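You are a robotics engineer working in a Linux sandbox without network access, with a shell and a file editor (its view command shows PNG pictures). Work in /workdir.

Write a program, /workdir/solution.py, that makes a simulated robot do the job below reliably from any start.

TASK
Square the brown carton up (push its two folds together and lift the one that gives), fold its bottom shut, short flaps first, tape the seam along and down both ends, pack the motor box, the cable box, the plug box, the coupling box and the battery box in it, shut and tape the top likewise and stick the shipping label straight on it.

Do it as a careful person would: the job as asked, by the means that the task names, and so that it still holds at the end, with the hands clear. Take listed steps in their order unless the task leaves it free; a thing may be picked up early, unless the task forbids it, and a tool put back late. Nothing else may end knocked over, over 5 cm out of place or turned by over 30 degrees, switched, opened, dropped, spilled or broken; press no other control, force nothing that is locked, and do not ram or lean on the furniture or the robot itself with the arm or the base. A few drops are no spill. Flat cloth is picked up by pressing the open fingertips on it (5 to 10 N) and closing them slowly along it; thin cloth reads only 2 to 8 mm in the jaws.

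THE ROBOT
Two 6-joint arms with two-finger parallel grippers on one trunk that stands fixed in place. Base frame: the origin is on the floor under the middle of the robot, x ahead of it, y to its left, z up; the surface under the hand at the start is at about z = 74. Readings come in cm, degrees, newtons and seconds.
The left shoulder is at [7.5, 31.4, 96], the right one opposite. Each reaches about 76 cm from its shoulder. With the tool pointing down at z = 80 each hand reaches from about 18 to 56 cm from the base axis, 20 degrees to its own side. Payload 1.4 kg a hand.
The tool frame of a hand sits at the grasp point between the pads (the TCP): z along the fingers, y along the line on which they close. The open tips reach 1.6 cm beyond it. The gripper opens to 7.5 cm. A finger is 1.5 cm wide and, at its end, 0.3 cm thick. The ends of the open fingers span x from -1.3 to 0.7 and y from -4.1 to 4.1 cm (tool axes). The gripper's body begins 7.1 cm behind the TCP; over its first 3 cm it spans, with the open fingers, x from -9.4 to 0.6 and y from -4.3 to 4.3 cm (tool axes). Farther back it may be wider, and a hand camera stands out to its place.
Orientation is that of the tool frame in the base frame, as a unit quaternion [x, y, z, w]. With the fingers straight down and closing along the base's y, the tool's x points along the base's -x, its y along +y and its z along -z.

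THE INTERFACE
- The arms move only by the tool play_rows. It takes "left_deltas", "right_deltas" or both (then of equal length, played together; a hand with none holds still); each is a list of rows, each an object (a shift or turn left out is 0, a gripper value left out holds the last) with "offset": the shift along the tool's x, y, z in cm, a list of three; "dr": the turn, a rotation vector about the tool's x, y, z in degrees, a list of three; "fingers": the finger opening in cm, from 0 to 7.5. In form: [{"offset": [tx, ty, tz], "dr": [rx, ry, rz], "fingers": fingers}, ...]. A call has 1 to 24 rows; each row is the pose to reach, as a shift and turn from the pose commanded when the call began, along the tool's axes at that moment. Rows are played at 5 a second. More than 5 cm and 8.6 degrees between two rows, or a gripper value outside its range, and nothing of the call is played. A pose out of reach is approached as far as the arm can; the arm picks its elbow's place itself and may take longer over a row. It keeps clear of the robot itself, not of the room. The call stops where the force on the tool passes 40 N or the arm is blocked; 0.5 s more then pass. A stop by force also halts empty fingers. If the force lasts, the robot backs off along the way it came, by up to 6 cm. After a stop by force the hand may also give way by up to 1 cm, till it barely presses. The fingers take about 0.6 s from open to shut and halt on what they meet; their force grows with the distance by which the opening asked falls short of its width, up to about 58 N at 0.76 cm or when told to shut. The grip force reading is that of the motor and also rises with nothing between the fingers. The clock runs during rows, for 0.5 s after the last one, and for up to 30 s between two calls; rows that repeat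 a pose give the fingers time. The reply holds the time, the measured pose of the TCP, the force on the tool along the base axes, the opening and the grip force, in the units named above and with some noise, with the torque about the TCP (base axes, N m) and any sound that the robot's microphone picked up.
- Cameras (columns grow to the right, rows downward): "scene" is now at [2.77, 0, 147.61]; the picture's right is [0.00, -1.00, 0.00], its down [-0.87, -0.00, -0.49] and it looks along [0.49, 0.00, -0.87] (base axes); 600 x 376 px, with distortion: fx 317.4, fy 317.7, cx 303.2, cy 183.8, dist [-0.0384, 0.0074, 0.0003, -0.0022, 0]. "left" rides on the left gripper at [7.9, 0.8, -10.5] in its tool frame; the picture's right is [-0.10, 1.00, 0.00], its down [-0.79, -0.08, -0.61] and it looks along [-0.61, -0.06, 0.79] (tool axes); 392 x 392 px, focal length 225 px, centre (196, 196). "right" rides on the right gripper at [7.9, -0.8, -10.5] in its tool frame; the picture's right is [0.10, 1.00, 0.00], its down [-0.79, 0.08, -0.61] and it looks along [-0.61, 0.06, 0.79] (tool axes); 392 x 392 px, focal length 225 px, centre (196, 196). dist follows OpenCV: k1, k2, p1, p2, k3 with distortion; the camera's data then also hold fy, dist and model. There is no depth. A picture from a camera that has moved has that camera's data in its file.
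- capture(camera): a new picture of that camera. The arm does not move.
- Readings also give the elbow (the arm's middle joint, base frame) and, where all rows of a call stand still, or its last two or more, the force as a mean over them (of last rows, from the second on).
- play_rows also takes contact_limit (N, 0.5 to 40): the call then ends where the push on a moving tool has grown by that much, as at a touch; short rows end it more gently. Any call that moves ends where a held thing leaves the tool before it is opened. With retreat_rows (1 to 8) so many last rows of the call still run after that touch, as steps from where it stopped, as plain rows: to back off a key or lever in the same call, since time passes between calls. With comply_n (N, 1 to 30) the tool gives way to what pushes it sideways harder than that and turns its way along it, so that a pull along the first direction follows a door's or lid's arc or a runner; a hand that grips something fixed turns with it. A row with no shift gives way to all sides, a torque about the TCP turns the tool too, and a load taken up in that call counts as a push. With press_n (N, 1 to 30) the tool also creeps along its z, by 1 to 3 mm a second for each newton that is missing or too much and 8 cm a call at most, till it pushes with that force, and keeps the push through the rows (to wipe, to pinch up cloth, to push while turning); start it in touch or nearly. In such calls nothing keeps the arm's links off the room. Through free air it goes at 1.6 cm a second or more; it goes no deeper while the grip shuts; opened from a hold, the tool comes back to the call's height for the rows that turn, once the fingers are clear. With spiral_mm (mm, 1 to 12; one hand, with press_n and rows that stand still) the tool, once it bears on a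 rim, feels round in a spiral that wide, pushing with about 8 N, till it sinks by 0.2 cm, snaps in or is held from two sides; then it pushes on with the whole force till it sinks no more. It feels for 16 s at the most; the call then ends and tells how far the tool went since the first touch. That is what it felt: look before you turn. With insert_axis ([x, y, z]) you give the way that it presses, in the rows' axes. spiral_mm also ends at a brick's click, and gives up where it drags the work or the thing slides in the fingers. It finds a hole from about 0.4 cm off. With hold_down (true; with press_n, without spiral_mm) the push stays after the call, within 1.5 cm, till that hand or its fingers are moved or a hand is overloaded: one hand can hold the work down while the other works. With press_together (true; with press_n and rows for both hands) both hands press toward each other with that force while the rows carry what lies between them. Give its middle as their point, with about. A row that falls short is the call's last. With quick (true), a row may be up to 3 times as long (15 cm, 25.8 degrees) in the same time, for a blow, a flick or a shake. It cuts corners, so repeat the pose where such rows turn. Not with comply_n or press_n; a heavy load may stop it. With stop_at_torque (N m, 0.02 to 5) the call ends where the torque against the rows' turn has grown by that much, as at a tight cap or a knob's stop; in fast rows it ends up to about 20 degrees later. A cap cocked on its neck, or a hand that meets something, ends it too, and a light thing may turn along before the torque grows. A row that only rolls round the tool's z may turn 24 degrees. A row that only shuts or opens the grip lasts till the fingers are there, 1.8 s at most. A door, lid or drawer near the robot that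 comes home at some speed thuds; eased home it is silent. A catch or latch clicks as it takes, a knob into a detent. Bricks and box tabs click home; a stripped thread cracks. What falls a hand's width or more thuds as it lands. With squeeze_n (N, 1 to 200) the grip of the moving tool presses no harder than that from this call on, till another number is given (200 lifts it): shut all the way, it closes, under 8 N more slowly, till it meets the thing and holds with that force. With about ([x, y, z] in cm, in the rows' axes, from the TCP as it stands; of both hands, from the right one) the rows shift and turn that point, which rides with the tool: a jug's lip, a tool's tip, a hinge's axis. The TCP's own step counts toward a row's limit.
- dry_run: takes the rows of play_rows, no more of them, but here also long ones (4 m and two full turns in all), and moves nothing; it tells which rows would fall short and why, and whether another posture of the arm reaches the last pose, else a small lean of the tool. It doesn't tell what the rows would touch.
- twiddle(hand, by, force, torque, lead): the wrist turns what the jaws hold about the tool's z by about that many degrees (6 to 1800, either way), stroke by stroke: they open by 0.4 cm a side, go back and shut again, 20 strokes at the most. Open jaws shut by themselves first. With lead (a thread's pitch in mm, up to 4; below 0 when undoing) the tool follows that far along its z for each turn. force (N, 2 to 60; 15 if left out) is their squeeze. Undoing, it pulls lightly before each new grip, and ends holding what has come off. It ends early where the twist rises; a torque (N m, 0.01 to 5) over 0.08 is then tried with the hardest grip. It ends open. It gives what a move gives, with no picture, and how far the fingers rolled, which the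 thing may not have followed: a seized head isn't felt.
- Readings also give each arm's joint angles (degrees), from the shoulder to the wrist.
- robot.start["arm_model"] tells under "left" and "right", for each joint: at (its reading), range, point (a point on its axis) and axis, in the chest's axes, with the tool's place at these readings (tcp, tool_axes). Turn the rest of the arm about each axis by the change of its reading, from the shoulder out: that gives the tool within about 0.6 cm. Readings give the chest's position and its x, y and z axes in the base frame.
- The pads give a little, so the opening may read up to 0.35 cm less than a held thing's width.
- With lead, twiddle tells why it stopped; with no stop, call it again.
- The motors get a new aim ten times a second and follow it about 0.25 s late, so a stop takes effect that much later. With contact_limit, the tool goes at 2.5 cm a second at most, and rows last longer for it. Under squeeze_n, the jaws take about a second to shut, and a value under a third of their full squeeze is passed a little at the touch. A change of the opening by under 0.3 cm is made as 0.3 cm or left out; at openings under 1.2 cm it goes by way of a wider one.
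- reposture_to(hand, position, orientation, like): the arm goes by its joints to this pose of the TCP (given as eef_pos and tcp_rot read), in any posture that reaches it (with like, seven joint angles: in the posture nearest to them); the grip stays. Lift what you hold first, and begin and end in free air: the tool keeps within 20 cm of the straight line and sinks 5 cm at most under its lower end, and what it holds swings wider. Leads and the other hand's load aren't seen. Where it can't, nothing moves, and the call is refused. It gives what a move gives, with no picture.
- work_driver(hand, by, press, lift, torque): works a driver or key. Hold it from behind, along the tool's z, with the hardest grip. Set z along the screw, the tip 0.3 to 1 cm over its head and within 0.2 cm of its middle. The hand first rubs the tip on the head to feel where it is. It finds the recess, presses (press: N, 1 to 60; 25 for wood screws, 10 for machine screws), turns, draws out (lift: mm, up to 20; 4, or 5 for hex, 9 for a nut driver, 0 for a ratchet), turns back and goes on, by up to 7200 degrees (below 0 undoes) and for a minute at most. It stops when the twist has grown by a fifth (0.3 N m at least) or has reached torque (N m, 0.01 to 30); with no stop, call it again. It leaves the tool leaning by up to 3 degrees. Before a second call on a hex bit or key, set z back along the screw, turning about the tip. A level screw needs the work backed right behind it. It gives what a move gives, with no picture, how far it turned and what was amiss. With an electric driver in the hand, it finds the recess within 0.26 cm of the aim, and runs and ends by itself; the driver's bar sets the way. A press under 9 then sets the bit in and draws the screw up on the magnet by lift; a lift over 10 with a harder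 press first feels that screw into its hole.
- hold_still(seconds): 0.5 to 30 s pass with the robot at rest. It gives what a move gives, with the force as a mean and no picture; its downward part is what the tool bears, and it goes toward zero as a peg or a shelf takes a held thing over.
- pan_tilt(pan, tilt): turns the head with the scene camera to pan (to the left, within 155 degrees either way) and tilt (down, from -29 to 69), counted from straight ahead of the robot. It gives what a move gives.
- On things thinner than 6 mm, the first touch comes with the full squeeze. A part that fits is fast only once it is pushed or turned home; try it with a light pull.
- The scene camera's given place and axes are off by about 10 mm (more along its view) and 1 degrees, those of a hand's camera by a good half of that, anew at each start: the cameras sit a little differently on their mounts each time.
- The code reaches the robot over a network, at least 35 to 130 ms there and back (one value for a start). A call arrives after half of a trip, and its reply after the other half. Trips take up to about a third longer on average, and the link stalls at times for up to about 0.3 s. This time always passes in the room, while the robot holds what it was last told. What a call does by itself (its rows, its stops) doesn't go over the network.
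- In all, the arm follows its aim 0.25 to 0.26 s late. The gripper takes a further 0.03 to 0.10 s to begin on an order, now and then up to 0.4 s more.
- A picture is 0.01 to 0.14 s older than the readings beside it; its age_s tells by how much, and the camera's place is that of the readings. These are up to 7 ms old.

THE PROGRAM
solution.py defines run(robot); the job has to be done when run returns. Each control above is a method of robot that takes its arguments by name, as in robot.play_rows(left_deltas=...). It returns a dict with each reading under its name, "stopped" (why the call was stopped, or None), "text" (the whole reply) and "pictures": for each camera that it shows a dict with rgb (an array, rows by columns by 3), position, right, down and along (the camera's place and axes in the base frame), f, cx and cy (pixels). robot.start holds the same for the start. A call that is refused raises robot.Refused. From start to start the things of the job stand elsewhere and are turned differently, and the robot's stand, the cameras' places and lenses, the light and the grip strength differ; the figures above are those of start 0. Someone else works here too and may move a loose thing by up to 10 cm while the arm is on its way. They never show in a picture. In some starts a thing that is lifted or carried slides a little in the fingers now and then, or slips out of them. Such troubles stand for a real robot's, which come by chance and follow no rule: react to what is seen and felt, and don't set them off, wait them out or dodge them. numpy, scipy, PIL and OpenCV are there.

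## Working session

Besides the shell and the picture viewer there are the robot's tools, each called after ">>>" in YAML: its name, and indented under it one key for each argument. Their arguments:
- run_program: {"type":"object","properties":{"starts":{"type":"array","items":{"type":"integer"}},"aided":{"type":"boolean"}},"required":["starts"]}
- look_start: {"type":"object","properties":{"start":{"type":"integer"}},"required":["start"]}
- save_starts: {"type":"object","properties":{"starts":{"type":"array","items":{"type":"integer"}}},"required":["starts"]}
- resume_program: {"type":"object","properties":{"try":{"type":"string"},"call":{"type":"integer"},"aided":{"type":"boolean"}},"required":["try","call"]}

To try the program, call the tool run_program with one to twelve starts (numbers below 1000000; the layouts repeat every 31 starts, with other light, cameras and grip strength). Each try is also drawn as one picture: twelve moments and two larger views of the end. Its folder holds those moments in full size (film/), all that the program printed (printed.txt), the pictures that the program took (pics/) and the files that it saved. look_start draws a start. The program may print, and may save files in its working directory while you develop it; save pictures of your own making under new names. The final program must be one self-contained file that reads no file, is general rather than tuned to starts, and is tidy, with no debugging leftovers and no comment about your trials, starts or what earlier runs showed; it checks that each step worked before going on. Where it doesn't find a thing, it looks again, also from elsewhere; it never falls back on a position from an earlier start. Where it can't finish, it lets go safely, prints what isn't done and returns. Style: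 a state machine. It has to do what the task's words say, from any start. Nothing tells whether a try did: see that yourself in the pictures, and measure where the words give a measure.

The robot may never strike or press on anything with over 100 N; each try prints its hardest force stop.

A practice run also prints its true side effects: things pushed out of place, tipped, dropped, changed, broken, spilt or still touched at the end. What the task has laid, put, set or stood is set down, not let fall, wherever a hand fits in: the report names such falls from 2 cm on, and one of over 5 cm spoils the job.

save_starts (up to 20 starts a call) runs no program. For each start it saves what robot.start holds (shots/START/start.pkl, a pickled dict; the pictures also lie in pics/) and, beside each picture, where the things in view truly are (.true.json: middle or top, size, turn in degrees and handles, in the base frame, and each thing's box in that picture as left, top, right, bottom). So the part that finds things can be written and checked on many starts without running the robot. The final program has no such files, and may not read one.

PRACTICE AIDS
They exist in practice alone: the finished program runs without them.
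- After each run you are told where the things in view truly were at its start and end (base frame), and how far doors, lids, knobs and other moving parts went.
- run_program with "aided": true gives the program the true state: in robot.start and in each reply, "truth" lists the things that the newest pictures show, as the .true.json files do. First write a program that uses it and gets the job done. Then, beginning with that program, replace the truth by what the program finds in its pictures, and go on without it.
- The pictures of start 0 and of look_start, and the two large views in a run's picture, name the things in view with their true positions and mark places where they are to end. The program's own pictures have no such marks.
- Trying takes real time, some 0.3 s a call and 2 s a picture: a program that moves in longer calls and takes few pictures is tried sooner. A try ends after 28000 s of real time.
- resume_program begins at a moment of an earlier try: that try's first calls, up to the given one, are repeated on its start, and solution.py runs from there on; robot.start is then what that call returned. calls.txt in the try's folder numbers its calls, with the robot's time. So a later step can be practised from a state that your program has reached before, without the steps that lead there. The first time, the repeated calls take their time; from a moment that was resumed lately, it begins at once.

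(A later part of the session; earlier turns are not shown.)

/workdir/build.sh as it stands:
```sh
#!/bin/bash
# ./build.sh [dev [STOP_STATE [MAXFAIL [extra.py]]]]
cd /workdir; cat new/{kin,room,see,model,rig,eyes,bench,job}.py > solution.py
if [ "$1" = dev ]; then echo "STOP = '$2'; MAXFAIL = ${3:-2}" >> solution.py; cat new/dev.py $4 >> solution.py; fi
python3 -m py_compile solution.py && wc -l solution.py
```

```bash
cd /workdir; cat new/room.py; ls runs/152_start28; head -5 runs/152_start28/calls.txt; grep -n -i "block\|stopp" runs/152_start28/calls.txt | head -20;  grep -n -i "block\|stopp" runs/152_start22/calls.txt | head
```

```text
def block(T, size):
    """A box in space, as the pose of its middle and half its size."""
    return T, np.asarray(size, float) / 2


def distances(points, blocks):
    """The distance from each point to each block, below 0 inside."""
    T = np.array([T for T, _ in blocks])
    axes, middles = T[:, :3, :3].transpose(2, 1, 0), np.einsum("bi,bij->jb", T[:, :3, 3], T[:, :3, :3])
    p = np.reshape(points, (-1, 3))
    x, y, z = (np.abs(p @ axes[i] - middles[i]) - np.array([half[i] for _, half in blocks]) for i in range(3))
    outside = np.sqrt(np.maximum(x, 0) ** 2 + np.maximum(y, 0) ** 2 + np.maximum(z, 0) ** 2)
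    return (outside + np.minimum(np.maximum(np.maximum(x, y), z), 0)).reshape(*np.shape(points)[:-1], -1)


def leeway(balls, blocks):
    """The least gap between balls (x, y, z, radius) and blocks."""
    return (distances(balls[:, :3], blocks) - balls[:, 3:]).min()


def placed(T, balls, swell=0.0):
    return np.column_stack([apply(T, balls[:, :3]), balls[:, 3] + swell])


def hand_balls(opening):
    """Balls (x, y, z, radius; tool axes) that cover the fingers, the gripper's body and the camera."""
    w = opening / 2
    fingers = [(-0.3, w + 0.1, 1.1, 0.55), (-0.6, w + 0.3, -0.2, 0.9), (-1.5, w + 0.4, -2.2, 1.4), (-3.0, w + 0.2, -4.9, 2.2),
               (-1.7, 2.0, -9.1, 2.7), (-7.1, 2.0, -9.1, 2.7)]
    return np.array([(x, s * y, z, r) for x, y, z, r in fingers for s in (1, -1)]
                    + [(-4.4, 0, -12.5, 3.3), (-4.4, 0, -16.6, 3.8), (3.2, 0, -12.3, 1.8), (8.1, 0, -11.2, 2.7)])


class Room:
    """What the arms must keep clear of, as blocks, and ways around it."""
    LINKS = [(0, 0.45, 4.5), (0, 0.7, 4.5), (0, 0.95, 5.5), (1, 0.2, 6.0), (1, 0.45, 5.0), (1, 0.7, 4.5), (1, 1.0, 4.5), (2, 0.5, 3.5),
             (3, 0.5, 3.3), (3, 1.0, 3.7)]
    WEIGHT = vec(1, 1, 0.8, 0.45, 0.4, 0.25)
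    MARGIN = 4.0

    def __init__(self, arms):
        self.arm = arms
        self.things = {"table": [block(pose((60, 0, TABLE - 10)), (200, 240, 20))],
                       "trunk": [block(pose((4, 0, 86)), (26, 86, 6)), block(pose((2, 0, 79)), (22, 86, 10)), block(pose((-5, 0, 120)), (10, 10, 70))]}
        self.held = {h: np.zeros((0, 4)) for h in HANDS}
        self.random = np.random.default_rng(0)

    def balls(self, hand, Q, opening):
        points, tcp, R = self.arm[hand].frames(np.atleast_2d(Q))
        own = np.vstack([hand_balls(opening), self.held[hand]])
        links = np.stack([points[:, i] * (1 - t) + points[:, i + 1] * t for i, t, _ in self.LINKS], 1)
        return (np.concatenate([tcp[:, None] + np.einsum("nij,sj->nsi", R, own[:, :3]), links], 1),
                np.concatenate([own[:, 3], [r for _, _, r in self.LINKS]]))

    def blocks(self, skip=()):
        return [b for name, parts in self.things.items() if name not in skip for b in parts]

    def gauge(self, hand, opening, other=None, skip=()):
        """A function that gives, for many sets of angles, the gap from each ball to each thing and to the arm's own upper part.

        other holds the balls of the other arm."""
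        blocks, links = self.blocks(skip), len(self.LINKS)

        def gaps(Q):
            centres, radii = self.balls(hand, Q, opening)
            upper = np.concatenate([centres[:, -links:2 - links], np.tile(self.arm[hand].base, (len(centres), 1, 1))], 1)
            own = np.linalg.norm(centres[:, :, None] - upper[:, None], axis=-1).min(-1, keepdims=True) - 7.5
            own[:, -links:] = 99
            d = np.concatenate([distances(centres, blocks), own], -1)
            if other is not None:
                apart = np.linalg.norm(centres[:, :, None] - other[0][:, None], axis=-1) - other[1]
                d = np.concatenate([d, apart.min(-1, keepdims=True)], -1)
            return d - radii[:, None]
        return gaps

    def line(self, a, b, step=2.0):
        return np.linspace(a, b, 2 + int(np.abs((b - a) * self.WEIGHT).sum() / step))

    def way(self, hand, begin, end, gaps):
        """Corners of a clear way between two sets of angles; only near its ends may it be as close as they are."""
        arm = self.arm[hand]
        ends = np.array([begin, end])
        near = gaps(ends)
        for margin in (self.MARGIN, 2.5, 1.2):
            def clear(a, b):
                Q = self.line(a, b)
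                far = np.abs((Q[:, None] - ends) * self.WEIGHT).sum(-1)[..., None, None]
                return (gaps(Q) >= np.minimum((near - 0.4 + 0.05 * far).min(1), margin)).all()
            path = [begin, end] if clear(begin, end) else self.search(arm, begin, end, clear)
            if path:
                return self.shorten(path, clear)
        raise Trouble("no clear way for the %s arm" % hand)

    def search(self, arm, begin, end, clear):
        """Grow a tree of clear steps from either end till they meet."""
        trees = [[[begin]], [[end]]]
        low, high = np.maximum(arm.lo + 6, (-90, -50, 20, -90, 20, -120)), np.minimum(arm.hi - 6, (90, 70, 160, 90, 160, 120))

        def nearest(tree, q):
            return tree[int(np.argmin(np.abs((np.array([p[-1] for p in tree]) - q) * self.WEIGHT).sum(1)))]
        for i in range(1500):
            own, other = trees[i % 2], trees[1 - i % 2]
            if i % 4 < 2:
                aim = self.random.uniform(low, high)
            else:
                aim = np.clip(own[self.random.integers(len(own))][-1] + self.random.normal(0, 8, 6) / self.WEIGHT, arm.lo + 3, arm.hi - 3)
            branch = nearest(own, aim)
            q = branch[-1] + (aim - branch[-1]) * min(1, 35 / np.abs((aim - branch[-1]) * self.WEIGHT).sum())
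            if clear(branch[-1], q):
                own.append(branch + [q])
                rest = nearest(other, q)
                if clear(q, rest[-1]):
                    path = own[-1] + rest[::-1]
                    return path[::-1] if i % 2 else path
        return None

    def shorten(self, path, clear):
        for _ in range(60 if len(path) > 2 else 0):
            s, t = np.sort(self.random.uniform(-0.3, len(path) - 0.7, 2).clip(0, len(path) - 1 - 1e-9))
            a, b = (path[int(u)] + (path[int(u) + 1] - path[int(u)]) * (u % 1) for u in (s, t))
            if int(s) != int(t) and clear(a, b):
                path = path[:int(s) + 1] + [a, b] + path[int(t) + 1:]
        return path
calls.txt
film
film.png
pics
printed.txt
solution.py
1 4.0 s play_rows
2 4.8 s reposture_to
3 5.6 s reposture_to
4 6.8 s pan_tilt
5 7.9 s hold_still
```

```bash
cd /workdir; sed -n 760,860p new/job.py; cat new/bench.py
```

```text
            return [bench.place["label"] @ pose((-way, 0, 0.8 * rise)) @ grip(*hold) for way, rise in ((5, 1), (0, 0), (2, 2), (8, 8))]

        def laying(heading, roll):
            points = (-3, 9), (-3, 4.5), (-3.6, 2.5), (-3.9, 0.8), (-6, 1), (-9, 1.5), (-9, 4)
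            return [bench.frame() @ tip((x, -3.7, LID + z), aim(heading, 72, roll)) for x, z in points]
        hold = max(itertools.product(range(-20, 25, 5), (-90, 90)),
                   key=lambda hold: rig.rate("right", taking(*hold) + laying(*hold), 0, ["label", "carton"]) - 0.5 * abs(hold[0]))
        bench.pick("right", "label", grip(*hold), 0, 200, vec(-5, 0, 0.8))
        rig.follow({"right": taking(*hold)[2:]}, step=1)
        rig.carry("right", [(0, 0, z, 4) for z in (4, 8)])
        try:
            bench.approach({"right": laying(*hold)[0]}, {})
        except Trouble:
            bench.look("carton")
            rig.reach({"right": laying(*hold)[0]})
        path, top = laying(*hold), up(bench.frame(), LID)
        rig.follow({"right": path[1:4]}, step=0.7)
        rig.carry("right")
        rig.travel({"left": top @ tip((4.5, -3.7, 4), aim(-90, 42))}, {"left": 0})
        self.rub(top, (4.5, -3.7, 0.5), (4.5, -3.7, 0), (0.5, -3.7, 0), force=6)
        rig.grip("right", 1.2)
        rig.follow({"right": path[4:]}, step=0.8)
        self.rub(top, (0.5, -3.7, 0.01), (0.5, -3.7, 3))
        if self.stuck_label() is None:
            raise Trouble("it is not to be seen on the carton")
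        return "rub_label"

    def rub_label(self):
        L = self.stuck_label()
        if L is None:
            raise Trouble("it is not to be seen on the carton")
        top = up(self.bench.frame(), LID)
        x, y = L[:2, 3]
        self.bench.approach({"left": top @ tip((x, y, 4), aim(-90, 42))}, {"left": 0})
        for aside, end in itertools.product((0, -2.6, 2.6), (-5, 5)):
            self.rub(top, (x, y + aside, 1.5), (x, y + aside, 0), (x + end, y + aside, 0), (x + end, y + aside, 1.5))
        L = self.stuck_label()
        if L is None or abs(bearing(L[:3, 0])) > 8 or np.any(np.abs(corners([block(L, LABEL)])[0, :, :2]) > (12.6, 9.3)):
            print("The label does not lie straight on the carton's top.")
        return "return_gun"

    def return_gun(self):
        self.move_gun(self.gun_home, 2.5, 15)
        return "done"


def run(robot):
    Job(robot).run()


class Bench:
    """Keeps track of the things on the table, picks them up and sets them down."""
    LOOKOUTS = {"left": ((35, 35), (55, 35), (60, 12), (30, 12)), "right": ((38, -38), (62, -35), (50, -12))}

    # How freely the carton's values are fitted, and the corner angles with which it is looked for: standing, and lying.
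    SEARCH = ((3, 3, 8, 3, 8, 8, 8, 8), (90, 120, 60)), ((3, 3, 8, 20), (85, 45, 5))

    def __init__(self, robot):
        self.rig = Rig(robot)
        self.eyes = Eyes(self.rig)
        self.room = self.rig.room
        self.place, self.seen, self.doubted = {}, [], {}
        self.hold = None
        self.stance, self.carton = "lying", None

    def blocks(self, name, T):
        return [block(T, self.eyes.size[name])] if name in BOXES else gun_blocks(T) if name == "gun" else feeder_blocks(T)

    def note(self, name, T):
        self.place[name] = T
        self.room.things[name] = self.blocks(name, T)

    def shape(self, values):
        return lying_blocks(values) if self.stance == "lying" else standing_blocks(values, self.stance)

    def note_carton(self, values, stance=None):
        self.stance, self.carton = stance or self.stance, vec(*values)
        self.room.things["carton"] = self.shape(self.carton)

    def note_flaps(self, **angles):
        self.note_carton([*self.carton[:4]] + [angles.get(flap, now) for flap, now in zip(FLAPS, self.carton[4:])])

    def frame(self):
        return lying(*self.carton) if self.stance == "lying" else standing(self.carton, self.stance)

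    def spot(self, pic, name, anywhere=True):
        """Look for a thing in the picture, first where it was, and note it if it is there."""
        if name == "carton":
            spread, angles = self.SEARCH[self.stance == "lying"]
            score, values = self.eyes.carton(pic, self.shape, self.carton, spread, angles * anywhere)
            if score > 0.45:
                self.note_carton(values)
            return score > 0.45
        T = self.eyes.thing(pic, name, self.place[name]) if name in self.place else None
        if T is None and anywhere:
            T = self.eyes.thing(pic, name, taken=self.room.blocks(("table", "trunk", "unknown", name)))
        if T is not None:
            self.note(name, T)
        return T is not None

    def look(self, *names):
        """Look over the table with the arms aside. What the head misses of the things named, a hand looks for."""
        self.rig.park()
        pic = self.eyes.capture("scene")
        self.seen = [name for name in dict.fromkeys(("carton", *names, *self.place)) if self.spot(pic, name)]
        for name in (name for name in names if name not in self.seen):
            hand = "right" if name in ("gun", "label") else "left"
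            last = self.frame() if name == "carton" else self.place.get(name)
            targets = ([] if last is None else [last[:2, 3]]) + list(self.LOOKOUTS[hand])
            views = (pic for p in targets for pic in self.eyes.views(hand, vec(*p, TABLE + 3), 2))
            if not any(self.spot(pic, name) for pic in views):
                raise Trouble("the %s is not to be seen" % name)
        return self.frame()

    def toppled(self, place):
        """Whether the carton that was stood on its top at this place lies on a wall instead. Fallen away from the robot, its top faces the robot."""
        self.rig.park()
        pic = self.eyes.capture("scene")
        upright = self.eyes.carton(pic, self.shape, self.carton, *self.SEARCH[0])[0]
        score, values = self.eyes.carton(pic, lying_blocks, vec(place[0] + 10, place[1], 0, 87), *self.SEARCH[1])
        if score > max(0.55, upright - 0.1):
            self.note_carton(values + (0, 0, 180 * (values[0] > place[0] + 6), 0), "lying")
        return self.stance == "lying"

    def approach(self, goals, fingers):
        """Bring the hands near the carton, and see that it is still where it was."""
        before, C = self.carton, self.frame()
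        self.rig.reach(goals, fingers)
        if not self.spot(self.eyes.capture("scene"), "carton", False) or not near(C, self.frame(), 1.1, 5):
            raise Trouble("the carton is no longer where it was")
        self.note_carton(before)

    def confirm(self, hand, name):
        """The pose of a thing as a hand sees it from near by; it must still be about where it was.

        Where the hand could not make it out before and the head has seen it there since, the head's word will do."""
        before, doubted = self.place[name], self.doubted.pop(name, None)
        found = self.spot(self.eyes.capture(hand), name)
        if not found and (doubted is None or name not in self.seen or not near(before, doubted, 1, 8)):
            self.doubted[name] = before
            raise Trouble("the hand does not see the %s" % name)
        if not near(before, self.place[name], 3, 15):
            raise Trouble("the %s is no longer where it was" % name)
        return self.place[name]

    def pick(self, hand, name, grip, width, squeeze, way=None):
        """Grip a thing after a close look. grip is the tool's pose in the thing's frame, way the shift from which it comes in."""
        rig = self.rig
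        way = -7 * grip[:3, 2] if way is None else way
        opening = min(width + 3.3, 7.5) if width else 5.5
        rig.reach({hand: self.place[name] @ pose(way) @ grip}, {hand: opening})
        T = self.confirm(hand, name)
        rig.follow({hand: [T @ pose(0.55 * way) @ grip]})
        rig.settle(hand)
        rig.follow({hand: [T @ grip]}, step=1)
        rig.grip(hand, 0, 6, squeeze_n=squeeze)
        if abs(rig.opening[hand] + 0.1 - width) > 0.55:
            rig.grip(hand, opening)
            rig.follow({hand: [T @ pose(way) @ grip]})
            raise Trouble("the fingers have missed the %s" % name)
        if width:
            del self.room.things[name]
            self.carry(hand, name, grip, self.place.pop(name))
            rig.follow({hand: [up(T @ grip, 0.8), up(T @ pose(0.3 * way) @ grip, 3)]}, step=1)

    def carry(self, hand, name, grip, source):
        self.hold = (hand, name, grip, source)
        balls, centre, point = (GUN_BALLS, 2.5 * X, ROLLER) if name == "gun" else (box_balls(self.eyes.size[name]), NONE, NONE)
        B = inv(grip)
        self.rig.carry(hand, placed(B, balls), WEIGHT[name], apply(B, centre), apply(B, point))

    def regauge(self, most):
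        """See how the thing sits in the fingers now, and give that grip. It may have moved by most (cm, degrees)."""
        hand, name, grip, source = self.hold
        seen = self.eyes.held(hand, name, grip)
        self.carry(hand, name, seen, source)
        if not near(grip, seen, *most):
            raise Trouble("the %s has slid in the fingers" % name)
        return seen

    def lower(self, T):
        """Set the held thing down at T, from just above, and open the fingers a little."""
        rig = self.rig
        hand, name, grip, _ = self.hold
        rig.follow({hand: [up(T @ grip, 1.2)]}, step=1)
        rig.settle(hand)
        rig.follow({hand: [T @ grip]}, step=0.4)
        rig.carry(hand)
        rig.press({hand: -Z})
        self.hold = None
        rig.grip(hand, rig.opening[hand] + 0.9)

    def put(self, T):
        """Set the held thing down on the table."""
        rig = self.rig
        hand, name, grip, _ = self.hold
        rig.travel({hand: up(T @ pose(-2 * grip[:3, 2]) @ grip, 3)})
        self.lower(T)
        self.note(name, T)
        rig.grip(hand, rig.opening[hand] + 1.5, 2)
        rig.follow({hand: [back(T @ grip, 6)]})

    def let_go(self):
        """After trouble: take the empty hands away, then set down what is held."""
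        rig = self.rig
        empty = [h for h in HANDS if not self.hold or h != self.hold[0]]
        for h in empty:
            rig.carry(h)
            with contextlib.suppress(Trouble):
                rig.follow({h: [rig.now[h]]})
                rig.grip(h, max(rig.opening[h], 1.5), 2)
            with contextlib.suppress(Trouble):
                rig.back_off(h)
        if not self.hold:
            return rig.park()
        hand, name, _, source = self.hold
        rig.back_off(hand)
        with contextlib.suppress(Trouble):
            rig.park(*empty)
        if rig.opening[hand] > 1:
            self.put(source)
        self.hold = None
        self.note(name, source)
        self.let_go()
```

```bash
cd /workdir; cat new/rig.py; cat new/dev.py
```

```text
class Rig:
    """The robot's arms, driven by true poses in the base frame.

    The joints are soft, so each command leads its goal by what friction, the load and the wanted push will take."""
    STIFFNESS = np.radians([80, 80, 80, 10, 10, 10])
    FRICTION, DRAG = vec(0.47, 0.33, 0.42, 0.9, 0.9, 0.9), vec(0.14, 0.14, 0.15, 0.6, 0.6, 0.6)
    SAG = vec(0, 0.08, 0.3, 0, 0, 0)
    FLEX, PLAY = vec(0, 0.08, 0.1, 0.35, 0.35, 0.3), vec(0.15, 0.1, 0.03, 0.08, 0.12, 0.05)
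    ZEROED = vec(0, 17, 80, 82, 90, 0)
    PARKED = vec(-50, 0, 110, 60, 90, 0)

    def __init__(self, robot):
        self.robot = robot
        chest = np.array(robot.start["chest position"], float)
        self.ideal, self.arm = ({h: Arm(robot.start["arm_model"][h], chest) for h in HANDS} for _ in range(2))
        self.room = Room(self.arm)
        self.bias, self.slack, self.trim = ({h: np.zeros(6) for h in HANDS} for _ in range(3))
        self.push = {h: NONE for h in HANDS}
        self.point = {h: TIP for h in HANDS}
        self.load = {h: (0.0, NONE) for h in HANDS}
        self.motors, self.angles, self.now, self.opening = {}, {}, {}, {}
        self.read(robot.start)
        self.goal, self.sent = dict(self.angles), dict(self.motors)
        self.unsure = set(HANDS)

    def read(self, reply):
        for h in HANDS:
            if h + "_joint angles" in reply:
                self.motors[h] = np.array(reply[h + "_joint angles"], float)[Arm.USED] + self.bias[h]
                self.angles[h] = self.motors[h] + self.give(h, self.motors[h])
                self.now[h] = self.arm[h].fk(self.angles[h])
                self.opening[h] = reply[h + "_opening"]
        return reply

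    def shift(self, hand, bias):
        """Where the arm's foot lies for these errors of its joints, given that the tool is read right in the posture of its zeroing."""
        return (self.ideal[hand].fk(self.ZEROED) - self.ideal[hand].fk(self.ZEROED + bias))[:3, 3]

    def correct(self, hand, bias, shift):
        """From now on take the joints to lie this far from their readings, and the arm's foot this far from its model's."""
        arm, change = self.arm[hand], bias - self.bias[hand]
        arm.lo, arm.hi, arm.base = arm.lo + change, arm.hi + change, self.ideal[hand].base + shift
        for angles in (self.bias, self.motors, self.angles, self.goal, self.sent):
            angles[hand] = angles[hand] + change
        self.now[hand] = arm.fk(self.angles[hand])

    def aimed(self, hand):
        return self.arm[hand].fk(self.goal[hand])

    def lag(self, hand):
        """How far the hand's working point is from its goal."""
        return apply(self.now[hand], self.point[hand]) - apply(self.aimed(hand), self.point[hand])

    def carry(self, hand, balls=(), weight=0.0, centre=NONE, point=TIP):
        """Take note of what the hand holds, in the tool's axes; by default, nothing."""
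        self.room.held[hand] = np.reshape(balls, (-1, 4))
        self.load[hand], self.point[hand] = (weight, centre), point

    def burden(self, hand, q):
        """The joint torques that bear the load."""
        arm, (weight, centre) = self.arm[hand], self.load[hand]
        return arm.torques(q, apply(arm.fk(q), centre), weight * Z)

    def weight(self, hand, q):
        """The joint torques that bear the arm itself and the load."""
        arm = self.arm[hand]
        own = arm.torques(q, apply(arm.fk(q), (-2, 0, -11)), 7.5 * Z) + arm.torques(q, arm.joints(q)[1:3].mean(0), 18 * Z) * (0, 1, 1, 0, 0, 0)
        return own + self.burden(hand, q)

    def give(self, hand, q):
        """How far the links lie from the motors' angles: they bend under the weight and trail by their play."""
        return -self.FLEX * self.weight(hand, q) - self.PLAY * self.slack[hand]

    def lead(self, hand, q, push, most_give=9.0):
        """The joint command that holds the arm at q while it pushes with this force, or with as much as the joints are let to give."""
        arm = self.arm[hand]
        torque = arm.torques(q, apply(arm.fk(q), self.point[hand]), push)
        torque /= max(1, np.abs(torque / self.STIFFNESS).max() / most_give)
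        friction = (self.FRICTION + self.DRAG * np.abs(torque + self.weight(hand, q))) * self.slack[hand]
        ahead = (torque + self.burden(hand, q)) / self.STIFFNESS + friction - self.SAG - self.give(hand, q) + self.trim[hand]
        q = np.clip(q + ahead, arm.lo + 0.5, arm.hi - 0.5)
        straight = max(0, 4 - arm.bend + self.bias[hand][2] - q[2])
        return q + straight * vec(0, -0.5, 1, -0.5, 0, 0)

    def play(self, commands, fingers=None, **options):
        """Send joint commands as rows, with rows put between where a step is too long."""
        def told(h, q):
            return self.ideal[h].fk(q - self.bias[h])
        rows = {h: [self.sent[h]] for h in commands}
        for ends in zip(*commands.values()):
            steps = [gap(told(h, rows[h][-1]), told(h, q)) for h, q in zip(commands, ends)]
            n = max(1, math.ceil(max(max(d / 4.6, a / 8.0) for d, a in steps)))
            for h, q in zip(commands, ends):
                rows[h] += list(np.linspace(rows[h][-1], q, n + 1)[1:])
        for i in range(1, len(next(iter(rows.values()))), 24):
            deltas = {}
            for h, path in rows.items():
                steps = [inv(told(h, self.sent[h])) @ told(h, q) for q in path[i:i + 24]]
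                grip = {"fingers": float(min(fingers[h], 7.5))} if fingers and h in fingers else {}
                deltas[h + "_deltas"] = [dict(grip, offset=D[:3, 3].tolist(), dr=rotvec(D[:3, :3]).tolist()) for D in steps]
            try:
                reply = self.read(self.robot.play_rows(**deltas, **options))
            except self.robot.Refused as refusal:
                self.break_off(refusal, ())
            if reply["stopped"]:
                self.break_off(reply["stopped"], HANDS)
            if any("out of reach" in key for key in reply):
                self.break_off("out of reach", rows)
            self.sent.update({h: path[i:i + 24][-1] for h, path in rows.items()})

    def break_off(self, why, halted):
        """Give up the goals after a move that was cut short. The robot now holds the halted arms where they stand."""
        self.sent.update({h: self.motors[h] for h in halted})
        for h in HANDS:
            self.goal[h], self.push[h], self.slack[h], self.trim[h] = self.angles[h], NONE, np.zeros(6), np.zeros(6)
        self.unsure = set(HANDS)
        raise Trouble("a move was cut short (%s)" % why)

    def run(self, angles, pushes=None, fingers=None, most_give=9.0):
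        """Lead the arms through these joint angles, one row each."""
        commands = {h: [] for h in angles}
        for h, path in angles.items():
            for i, q in enumerate(path):
                self.slack[h] = np.clip(self.slack[h] + (q - self.goal[h]) / 0.25, -1, 1)
                self.trim[h] = self.trim[h] * np.exp(-np.abs(q - self.goal[h]) / 3)
                self.goal[h], self.push[h] = q, pushes[h][i] if pushes else NONE
                commands[h].append(self.lead(h, q, self.push[h], most_give))
        self.play(commands, fingers)

    def solve(self, hand, T):
        q, margin = self.arm[hand].ik(T)
        if margin < -4:
            raise Trouble("the %s hand cannot reach %s" % (hand, T[:3, 3].round()))
        return q

    def follow(self, paths, step=1.5, deg=5.0, push=None, fingers=None, **options):
        """Go straight through way poses, the hands in time with each other. push gives a force for all poses or for each."""
        angles, pushes = {h: [] for h in paths}, {h: [] for h in paths}
        last = {h: (self.aimed(h), self.push[h]) for h in paths}
        for i in range(len(next(iter(paths.values())))):
            ends = {h: (paths[h][i], np.broadcast_to(push[h], (len(paths[h]), 3))[i] if push else NONE) for h in paths}
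            sizes = [(*gap(last[h][0], ends[h][0]), np.linalg.norm(ends[h][1] - last[h][1])) for h in paths]
            n = max(1, math.ceil(max(max(d / step, a / deg, f / 3) for d, a, f in sizes) - 1e-6))
            for h, t in itertools.product(paths, np.arange(1, n + 1) / n):
                angles[h].append(self.solve(h, blend(last[h][0], ends[h][0], t)))
                pushes[h].append(last[h][1] * (1 - t) + ends[h][1] * t)
            last = ends
        self.run(angles, pushes, fingers, **options)

    def press(self, forces):
        """Change the push of the hands where they are."""
        self.follow({h: [self.aimed(h)] for h in forces}, push=forces)

    def gauge(self, hand, opening, skip=(), alone=True):
        other = OTHER[hand]
        return self.room.gauge(hand, opening, None if alone else self.room.balls(other, self.goal[other], self.opening[other]), skip)

    def rate(self, hand, poses, opening=0.0, skip=()):
        """How well the arm can take these poses: 24 when far from its joints' limits and 2 cm clear of things, below 0 if it cannot."""
        Q = []
        margin = 20
        for T in poses:
            q, spare = self.arm[hand].ik(T)
            Q.append(q)
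            margin = min(margin, spare)
            if margin < 0:
                return margin - 100
        gaps = self.gauge(hand, opening, skip)(np.array(Q))
        clear = 10 * min(gaps[:, 2:].min(), gaps[..., 1:].min(), 2)
        return min(margin, clear) * (1 + max(margin, clear) / 100)

    def travel(self, goals, fingers=None):
        """Bring the hands to these poses or joint angles by clear ways, together where they keep apart."""
        goals = {h: g if g.ndim == 1 else self.solve(h, g) for h, g in goals.items()}
        rows = {}
        for h, q in goals.items():
            gaps = self.gauge(h, max(self.opening[h], (fingers or {}).get(h, 0)), alone=len(goals) == 2)
            rows[h] = self.pace(h, self.room.way(h, self.goal[h], q, gaps))
        if len(rows) == 2:
            n = max(len(r) for r in rows.values())
            rows = {h: np.vstack([r] + [r[-1]] * (n - len(r))) for h, r in rows.items()}
            apart = self.apart(rows["left"], rows["right"])
            if apart.min() < min(4, apart[0] - 0.5, apart[-1] - 0.5):
                for h in HANDS if self.apart(rows["left"][0], goals["right"]).min() < 4 else HANDS[::-1]:
                    self.travel({h: goals[h]}, fingers)
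                return
        self.run(rows, fingers=fingers)

    def apart(self, left, right, opening=7.5):
        """The gap between the arms, for each pair of their sets of angles."""
        left, right = np.broadcast_arrays(left, right)
        return self.room.gauge("left", opening, self.room.balls("right", right, opening))(left)[..., -1].min(1)

    def pace(self, hand, corners):
        """Rows along a way that start and stop gently."""
        Q = np.vstack([corners[0]] + [self.room.line(a, b, 1.0)[1:] for a, b in zip(corners, corners[1:])])
        _, tcp, R = self.arm[hand].frames(Q)
        turned = np.degrees(Rot.from_matrix(R[:-1].transpose(0, 2, 1) @ R[1:]).magnitude())
        along = np.append(0, np.cumsum(np.maximum(np.linalg.norm(np.diff(tcp, axis=0), axis=1) / 3.8, turned / 6.5) + 1e-6))
        n = math.ceil(along[-1]) + 2
        speed = np.minimum(np.minimum(np.arange(n) + 1, n - np.arange(n)) / 3, 1)
        return np.column_stack([np.interp(np.cumsum(speed) / speed.sum() * along[-1], along, q) for q in Q.T])

    def settle(self, *hands):
        """In free air, take out what is left between the goal and the pose reached.

        A command that would stand far ahead of the resting tool is left out: the robot would take the arm for blocked."""
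        for _ in range(3):
            commands = {}
            for h in (h for h in hands if np.linalg.norm(self.lag(h)) > 0.25):
                error, trim, slack = self.goal[h] - self.angles[h], self.trim[h], self.slack[h]
                behind, past = error * slack >= 0, (error * slack < 0) & (np.abs(error) > 0.3)
                self.trim[h], self.slack[h] = trim + (0.8 * behind - 0.3 * past) * error, np.where(past, -np.sign(slack), slack)
                q = self.lead(h, self.goal[h], self.push[h])
                if gap(self.arm[h].fk(q), self.arm[h].fk(self.motors[h]))[0] < 5.8:
                    commands[h] = [q] * 2
                else:
                    self.trim[h], self.slack[h] = trim, slack
            if commands:
                self.play(commands)
        if any(np.linalg.norm(self.lag(h)) > 4 for h in hands):
            self.break_off("the arm stays far from its goal", ())

    def reach(self, goals, fingers=None):
        self.travel(goals, fingers)
        self.settle(*goals)

    def grip(self, hand, opening, rows=3, **options):
        """The arm is told to move by a hair: told to stand still as it lets go, the robot would drop the command's lead."""
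        self.play({hand: [self.sent[hand] + 0.02] * rows}, {hand: opening}, **options)

    def wait(self, seconds):
        self.read(self.robot.hold_still(seconds=seconds))

    def park(self, *hands):
        """Put the arms aside, out of the head's view. There a command that has got out of step is set anew."""
        goals = {h: self.PARKED for h in hands or HANDS if np.abs(self.goal[h] - self.PARKED).max() > 1}
        if goals:
            self.travel(goals)
        self.unsure.update(h for h in hands or HANDS if np.abs(self.sent[h] - self.motors[h]).max() > 4)
        for h in self.unsure.intersection(hands or HANDS):
            q = self.sent[h] - self.bias[h]
            T = self.ideal[h].fk(q)
            self.read(self.robot.reposture_to(hand=h, position=T[:3, 3].tolist(), orientation=Rot.from_matrix(T[:3, :3]).as_quat().tolist(),
                                              like=np.insert(q, 2, 0).tolist()))
            self.unsure.remove(h)

    def back_off(self, hand):
        """Stop pushing and move up and away from whatever the hand is near, and most of all from the robot itself."""
        gaps = self.gauge(hand, self.opening[hand], alone=False)
        self.goal[hand] = self.angles[hand]
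        steps = [2 * unit(d) for d in itertools.product((-1, 0, 1), (-1, 0, 1), (0, 1)) if any(d)]
        path = [self.now[hand]]
        for _ in range(10):
            poses = [pose(step) @ path[-1] for step in steps]
            Q, margins = zip(*(self.arm[hand].ik(T) for T in poses))
            crowding = np.maximum(3 - gaps(np.array(Q)), 0).max(1)
            crowding = crowding.sum(1) + 3 * crowding[:, [1, 2, -2, -1]].sum(1)
            best = int(np.argmin(crowding - 0.3 * np.array(steps)[:, 2] + 100 * (np.array(margins) < 0)))
            if margins[best] < 0 or not crowding.any():
                break
            path.append(poses[best])
            if not crowding[best]:
                break
        self.follow({hand: path})


# ---- development only ----
import pickle, glob, io, time, traceback
np.set_printoptions(precision=1, suppress=True, linewidth=170)
import builtins
def print(*a, **k):
    s = ' '.join(str(x) for x in a)
    with open('log.txt', 'a') as f: f.write(s + '\n')
    if s[0] == '[': builtins.print(s.split(' cpu')[0].replace(' t=', '/')[1:].replace('] ', ' '), end='; ')
    elif s[0] != ' ' or '!!' in s: builtins.print(s)
class Proxy:
    def __init__(s, robot):
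        s._r, s.n, s.t, s.truth, s.last = robot, 0, robot.start.get('time_s', 0), {}, robot.start
    def __getattr__(s, k):
        f = getattr(s._r, k)
        if k in ('start', 'Refused'): return f
        def call(**a):
            try: r = f(**a)
            except s._r.Refused as e:
                print('   !! after call', s.n, k, 'refused:', str(e)[:200]); raise
            s.n += 1
            s.t = r.get('time_s', s.t)
            if 'left_force' in r: s.last = r
            if r.get('pictures'): s.truth = {t['name']: t for t in r.get('truth') or []}
            if r.get('stopped'): print('   !! call', s.n, 'stopped:', r['stopped'])
            if any('out of reach' in k for k in r): print('   !! call', s.n, 'short', {h: (vec(*r[h + '_joint angles']).round(), vec(*r[h + '_eef_pos'])) for h in HANDS if h + '_deltas' in a})
            h = str(r.get('heard', ''))
            if h.replace('rip', '').replace('snap', '').strip(', '): print('   !! call', s.n, 'heard', h[:80])
            return r
        return call
class Pick(pickle.Pickler):
    def persistent_id(s, o):
        if isinstance(o, Proxy): return 'robot'
        if isinstance(o, type) and o.__name__ in ('Job', 'Bench', 'Rig', 'Room', 'Eyes', 'Arm'): return o.__name__
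def dump(job):
    b = io.BytesIO(); Pick(b, 4).dump(job); return b.getvalue()
def undump(data, robot):
    class U(pickle.Unpickler):
        def persistent_load(s, k): return robot if k == 'robot' else globals()[k]
    return U(io.BytesIO(data)).load()
def key(r): return np.array([r['time_s'] / 3, *r['left_joint angles'], *r['right_joint angles']])
def checkpoint(job, tag):
    job.rig.wait(0.5); r = job.rig.robot
    with open('log3.pkl', 'ab') as f: pickle.dump((key(r.last), r.n, dump(job)), f)
    print('[%d t=%.0f] %s' % (r.n, r.t, tag), flush=True)
def restore(robot):
    best = (0.25, None)
    for p in sorted(glob.glob('/workdir/runs/*/log3.pkl'))[::-1][:40]:
        with open(p, 'rb') as f:
            while True:
                try: k, n, data = pickle.load(f)
                except EOFError: break
                d = np.abs(k - key(robot.start)).max()
                if d < best[0] - 1e-9: best = (d, n, data)
    robot.n = best[1]
    with open('log3.pkl', 'ab') as f: pickle.dump((key(robot.start), *best[1:]), f)
    return undump(best[2], robot)
def true_carton(T):
    th = 90; B = 'brown carton '
    for s in ('left', 'right', 'back'):
        if B + s + ' wall' in T: th = T[B + s + ' wall']['now']; th = 180 - th if s == 'back' else th
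    d, n = vec(-cos(th), sin(th), 0), vec(sin(th), cos(th), 0)
    a, b = [], []
    for s, w in {'front': -8.5 * d - 0.15 * Y, 'back': 8.5 * d + 0.15 * Y, 'left': 12 * X + 0.17 * n, 'right': -12 * X - 0.17 * n}.items():
        k = B + s + ' wall' if s != 'front' else B[:-1]
        if k in T: a.append(w); b.append(T[k]['centre'])
        for e, sg in (('top', 1), ('bottom', -1)):
            k = B + s + ' ' + e + ' flap'
            if k in T: a.append(w + Z * sg * (4.7 if s in ('left', 'right') else 5.1)); b.append(T[k]['pivot'])
    a, b = np.array(a), np.array(b, float)
    if len(a) < 3 or np.linalg.svd(a - a.mean(0))[1][1] < 1: return None, th
    R = Rot.align_vectors(b - b.mean(0), a - a.mean(0))[0].as_matrix()
    return pose(b.mean(0) - R @ a.mean(0), R), th
def diff(b, name):
    T = b.rig.robot.truth
    if name == 'carton':
        F, th = true_carton(T); C = b.frame(); s = 'carton %s' % b.carton.round(0).astype(int)
        if F is not None: s += ' e%s %.0f tilt%.0f th%.0f' % (C[:3, 3] - F[:3, 3], wrap(bearing(C[:3, 0]) - bearing(F[:3, 0]), 180), np.degrees(np.arccos(np.abs(F[2, :3]).max().clip(0, 1))), th)
        return s + ' ' + ' '.join('%s%.0f' % (''.join(w[0] for w in n.split()[2:4]), t['now']) for n, t in sorted(T.items()) if n.endswith('flap') and abs(t['now']) > 4)
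    t = T.get({'gun': 'red tape gun', 'label': 'shipping label'}.get(name, name + ' box')); P = b.place[name]
    s = '%s(%.0f %.0f %.0f)' % (name[:4], *P[:2, 3], bearing(P[:3, 0]))
    return s + ('e(%.1f %.1f %.1f %.0f)' % (*(P[:3, 3] - t['centre']), wrap(bearing(P[:3, 0]) - t['yaw'], 90)) if t else '')
SCORES = []; _match = match
def match(*a):
    r = _match(*a); SCORES.append(r[0]); return r
_spot = Bench.spot
def spot(b, pic, name, anywhere=True):
    ok = _spot(b, pic, name, anywhere); hand = pic.hand is not None
    s = (diff(b, name) if ok else name + ' UNSEEN') + ' q%.2f' % max(SCORES or [0]); SCORES.clear()
    last = globals().setdefault('LAST', {})
    now = (ok, hand, (b.carton[:3] if name == 'carton' else b.place[name][:2, 3]) if ok else 0)
    if name not in last or last[name][:2] != now[:2] or np.abs(last[name][2] - now[2]).max() > 0.5 or name == 'carton' and anywhere:
        print('   %d%s %s' % (b.rig.robot.n, 'H' if hand else 's', s))
    last[name] = now
    with open('sights.pkl', 'ab') as f: pickle.dump((b.rig.robot.n, name, ok, pic.T, b.stance, b.carton, dict(b.place)), f)
    return ok
Bench.spot = spot
_held = Eyes.held
def held(e, hand, name, grip):
    g = _held(e, hand, name, grip)
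    print('   %d held' % e.rig.robot.n, name, '-' if g is None else '%s %s' % ((inv(g) @ grip)[:3, 3], rotvec((inv(g) @ grip)[:3, :3])), 'q%.2f' % max(SCORES)); SCORES.clear()
    return g
Eyes.held = held
def show(g, tag='', hands=HANDS):
    print('   %d' % g.robot.n, tag, ' | '.join('%s %s lag%s F%s' % (h[0], apply(g.now[h], g.point[h]), g.lag(h), vec(*g.robot.last[h + '_force']).round()) for h in hands))
def run(robot):
    robot = Proxy(robot)
    job = restore(robot) if robot.t > 0 else Job(robot)
    job.bench.__dict__.setdefault('doubted', {})
    globals().get('patch', lambda job: None)(job)
    step = Job.step
    class Stop(Exception): pass
    def stepped(job):
        checkpoint(job, job.state + ' cpu%.0f' % time.process_time())
        if job.state == STOP or sum(int(v) for k, v in job.failures.items() if k != "true_up") >= before + MAXFAIL: raise Stop
        step(job)
    before = sum(int(v) for k, v in job.failures.items() if k != "true_up")
    Job.step = stepped
    try: job.run()
    except Stop: pass
_play = Rig.play
def play(g, commands, fingers=None, **o):
    _play(g, commands, fingers, **o)
    with open('moves.pkl', 'ab') as f:
        for h, c in commands.items(): pickle.dump(dict(n=g.robot.n, h=h, rows=np.array(c), motors=g.motors[h], goal=g.goal[h], angles=g.angles[h], slack=g.slack[h], trim=g.trim[h], push=g.push[h], load=g.load[h][0], lag=g.lag(h), F=g.robot.last[h + '_force']), f)
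Rig.play = play
_taped = Eyes.taped
def taped(e, pic, points, across):
    blue = sample(pic.tint[..., 1], pic.project(points[:, None] + np.outer((-5.5, 5.5, -1.2, 0, 1.2), across)))
    print('   %d taped' % e.rig.robot.n, (100 * (blue[:, :2].min(1) - blue[:, 2:].min(1))).round())
    return _taped(e, pic, points, across)
Eyes.taped = taped
_stuck = Job.stuck_label
def stuck(j):
    L = _stuck(j); T = j.rig.robot.truth; t = T.get('shipping label'); F = true_carton(T)[0]
    print('   %d label' % j.rig.robot.n, None if L is None else (L[:2, 3], round(bearing(L[:3, 0]), 1)), 'q%.2f' % max(SCORES or [0]), t and F is not None and (apply(inv(F), vec(*t['centre'])), round(wrap(t['yaw'] - bearing(F[:3, 0]), 90), 1))); SCORES.clear()
    return L
Job.stuck_label = stuck
```

```bash
cd /workdir; ./build.sh dev none 5; cat new/eyes.py | sed -n 1,175p
```

```text
2219 solution.py


class Eyes:
    """Finds the things of the job by laying their outlines on the edges in pictures."""
    CARD = "brown tape"
    HEAD_TILT = 58
    FENCE = 12.5  # from the table's edge
    SLANT = 0.65  # the flat carton seems to slope away by so many degrees, its near edges being in shade

    # The joints' ranges for looking with a hand, and how far off its aim the target may lie: at ease, and failing that.
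    VIEWING = (((-60, -35, 30, -30, 35, -100), (55, 60, 150, 80, 135, 100), 13), ((-50, -20, 30, -30, 12, -110), (50, 65, 140, 82, 120, 110), 21))

    def __init__(self, rig):
        self.rig = rig
        pics = {name: Picture(pic) for name, pic in rig.robot.start["pictures"].items()}
        self.teal = {name: pic.teal for name, pic in pics.items()}
        self.seat = {h: inv(rig.ideal[h].fk(rig.motors[h])) @ pics[h].T for h in HANDS}
        self.mount = {name: np.eye(4) for name in ("scene",) + HANDS}
        self.size = {name: size for name, (size, _) in BOXES.items()}
        self.table = None

    def capture(self, name):
        """A picture with its camera's true pose; one from a hand also holds the joints' readings."""
        rig = self.rig
        pic = Picture(rig.robot.capture(camera=name)["pictures"][name], self.teal[name])
        if name in HANDS:
            q = rig.ideal[name].ik(pic.T @ inv(self.seat[name]))[0]
            pic.readings = q + rig.give(name, q)
            pic.hand = rig.arm[name].fk(pic.readings + rig.bias[name])
            pic.T = pic.hand @ self.seat[name]
        pic.T = pic.T @ self.mount[name]
        return pic

    def viewpoints(self, hand, target, count, face):
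        """Joint angles, as unlike as may be, at which the hand's camera looks past the fingers at a target that faces this way."""
        rig = self.rig
        for low, high, cone in self.VIEWING:
            Q = rig.room.random.uniform(low, high, (150000, 6))
            _, tcp, R = rig.arm[hand].frames(Q)
            line = target - tcp - R @ self.seat[hand][:3, 3]
            way = np.linalg.norm(line, axis=1)
            ahead = R @ self.seat[hand][:3, :3] @ unit((0, -0.3, 1))
            Q = Q[((ahead * line).sum(1) > cos(cone) * way) & (way > 26) & (way < 46) & (line @ face < -(0.45 + 0.15 * face[2]) * way)]
            Q = Q[rig.gauge(hand, 7.5, alone=False)(Q).min((1, 2)) > 3] if len(Q) else Q
            if len(Q) > 3 * count:
                break
        if not len(Q):
            return []
        chosen = [Q[np.argmin(np.abs(Q - np.median(Q, 0)).sum(1))]]
        while len(chosen) < count:
            chosen.append(Q[np.argmax(np.linalg.norm((Q[:, None] - chosen) * Room.WEIGHT ** 0.5, axis=2).min(1))])
        return chosen

    def views(self, hand, target, count, face=Z):
        """Pictures of the target from the hand's camera, each from elsewhere."""
        rig = self.rig
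        ahead = self.viewpoints(hand, target, count, face)
        while ahead:
            rig.travel({hand: ahead.pop(int(np.argmin([np.abs(q - rig.goal[hand]).sum() for q in ahead])))}, {hand: 7.5})
            rig.wait(0.5)
            yield self.capture(hand)

    def calibrate(self):
        """Measure how the cameras sit and how far the joints lie from their readings, on views of the flat carton. Gives its values."""
        rig = self.rig
        self.mount["scene"] = np.eye(4)
        rig.read(rig.robot.pan_tilt(pan=0, tilt=self.HEAD_TILT))
        rig.wait(0.5)
        before = self.capture("scene")
        place = self.flat_carton(before)
        if place is None:
            raise Trouble("the flat carton is not to be seen")
        self.surroundings(before)
        pics = []
        for h in HANDS:
            pics += [(h, pic) for pic in self.views(h, vec(*place[:2], TABLE), 7)]
            rig.park(h)
        after = self.capture("scene")
        again = self.flat_carton(after)
        if again is None or np.abs(again - place).max() > 1.2:
            raise Trouble("the carton was moved while it was measured")
        return self.reconcile(place, after, pics)

    def reconcile(self, place, scene, pics):
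        """Fit the carton's place and slant, the head camera's error, and each arm's joint errors, foot and camera mount."""
        rig = self.rig

        def arms(x):
            return {h: (v[:6], rig.shift(h, v[:6]) + v[6:9], nudge(v[9:])) for h, v in zip(HANDS, x[12:].reshape(2, 15))}

        def draw(x):
            points = apply(pose((*x[:2], TABLE)) @ nudge(vec(0, 0, *x[3:6], 0)) @ pose((0, 0, -TABLE)), corners(lying_blocks((0, 0, x[2], 2))))
            errors, px = arms(x), [scene.project(points, scene.T @ nudge(x[6:12]))]
            for h, pic in pics:
                bias, shift, mount = errors[h]
                px.append(pic.project(points, pose(shift) @ rig.ideal[h].fk(pic.readings + bias) @ self.seat[h] @ mount))
            return px
        sights = [(pic, "brown", "table") for pic in [scene] + [pic for _, pic in pics]]
        arm = (0.5, 0.4, 0.6, 2.2, 1.6, 1.7, 0.15, 0.1, 0.1, 0.35, 0.35, 0.7, 0.35, 0.35, 0.45)
        x, misfits = fit(draw, sights, (*place[:3], 0, 0, self.SLANT, *np.zeros(36)), (4, 4, 3, 0.1, 0.2, 0.2, 0.6, 0.6, 1.7, 0.6, 0.6, 0.7) + arm * 2,
                         (40, 40, 30, 20, 12, 8, 5, 4, 3, 3), 3)
        if np.mean([len(m) > 50 and np.median(np.abs(m)) < 1.5 for m in misfits]) < 0.7:
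            raise Trouble("the views of the carton do not agree")
        self.mount["scene"] = nudge(x[6:12])
        for h, (bias, shift, self.mount[h]) in arms(x).items():
            rig.correct(h, bias, shift)
        return vec(*x[:3], 2)

    def flat_carton(self, pic):
        """Place, yaw and corner angle of the flat carton, in a picture whose camera is known only roughly."""
        for px in pic.patches("brown", 2000, 21):
            (x, y), sides, angle = cv2.minAreaRect(pic.on_level(px, TABLE + 0.8)[:, :2].astype(np.float32))
            if 35 < max(sides) < 48 and 22 < min(sides) < 33:
                yaw = wrap(angle + 90 * (sides[0] > sides[1]), 180)
                return vec(x - 8.5 * sin(yaw), y + 8.5 * cos(yaw), yaw, 2)
        return None

    def surroundings(self, pic):
        """Note the table's outline, the fence that runs along its left side and the white board that stands at its back."""
        self.table = cv2.convexHull(pic.on_level(np.vstack(pic.patches("table", 1500)), TABLE)[:, :2].astype(np.float32))
        fixtures = self.rig.room.things["fixtures"] = [block(pose((60, self.table[..., 1].max() + self.FENCE + 10, 100)), (240, 20, 200))]
        for px in pic.patches("white", 2500):
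            p = pic.on_level(px, TABLE)
            foot = p[p[:, 0] < np.percentile(p[:, 0], 1) + 8]
            if foot[:, 0].min() > 55:
                x, (low, high) = np.percentile(foot[:, 0], 3), np.percentile(foot[:, 1], (0, 100))
                fixtures.append(block(pose((x + 12, (low + high) / 2, TABLE + 15)), (24, high - low, 30)))
                break

    def inside_table(self, p):
        return cv2.pointPolygonTest(self.table, (float(p[0]), float(p[1])), True)

    def middles(self, pic, colours, height, areas, taken=(), glare=""):
        """Where on the table the patches of these colours lie whose size, in square cm, is in the given range; not in the blocks taken.

        glare names colours that part of a patch may show instead."""
        for px in pic.patches(colours + glare):
            p = pic.on_level(px.mean(0), height)
            area = len(px) * (apply(inv(pic.T), p)[2] / pic.f[0]) ** 2
            if areas[0] < area < areas[1] and sample(pic.mask(colours), px).sum() > 6:
                if self.inside_table(p) > -2 and not (taken and distances(p, taken).min() < 1):
                    yield tuple((2 * p[:2]).round() / 2)

    def carton(self, pic, shape, guess, spread, angles):
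        """How well the carton's shape fits, and its values: near the guess or else, with one of these corner angles, wherever its colour is."""
        sight, reaches = (pic, self.CARD, "table white"), (20, 14, 9, 6, 4, 3, 2, 2)
        score, values = match(sight, shape, [guess], spread, reaches)
        if score < 0.62 and angles:
            guesses = [guess]
            for angle in angles:
                middle = corners(shape(vec(*guess[:3], angle, *guess[4:]))).mean((0, 1))
                guesses += [vec(*(guess[:2] + p - middle[:2]), guess[2] + yaw, angle, *guess[4:])
                            for p in self.middles(pic, self.CARD, middle[2], (200, 2000)) for yaw in (0, -25, 25, -50, 50)]
            score, values = match(sight, shape, guesses, spread, reaches)
        return score, values

    def thing(self, pic, name, near=None, taken=()):
        """The pose of a box, the gun or the label: about the pose near, or else anywhere but in the blocks taken."""
        guesses = None if near is None else [(*near[:2, 3], bearing(near[:3, 0]))]
        if name in BOXES:
            return self.box(pic, name, guesses, taken)
        return self.gun(pic, guesses) if name == "gun" else self.label(pic, guesses, taken)

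    def level(self, sight, shape, height, guesses, spread, reaches):
        """How well a thing that lies level at this height fits, and its pose. Seen from a hand, the height may be a little off."""
        spread = (*spread, 0.01 if sight[0].hand is None else 0.3)
        score, values = match(sight, lambda v: shape(flat(*v)), [(*guess, height) for guess in guesses], spread, reaches)
        return (score, flat(*values)) if score and abs(values[3] - height) < 2.2 else (0, None)

    def box(self, pic, name, guesses, taken):
        """Glare may make a box look grey or brown, and at the table's edge it stands against the floor.

        One that has fallen may lie on another side; then its size is noted anew."""
        size, colour = self.size[name], BOXES[name][1]
        sights = (pic, colour + " grey", "table brown"), (pic, colour + " grey brown tape", "table"), (pic, colour, "not " + colour)
```

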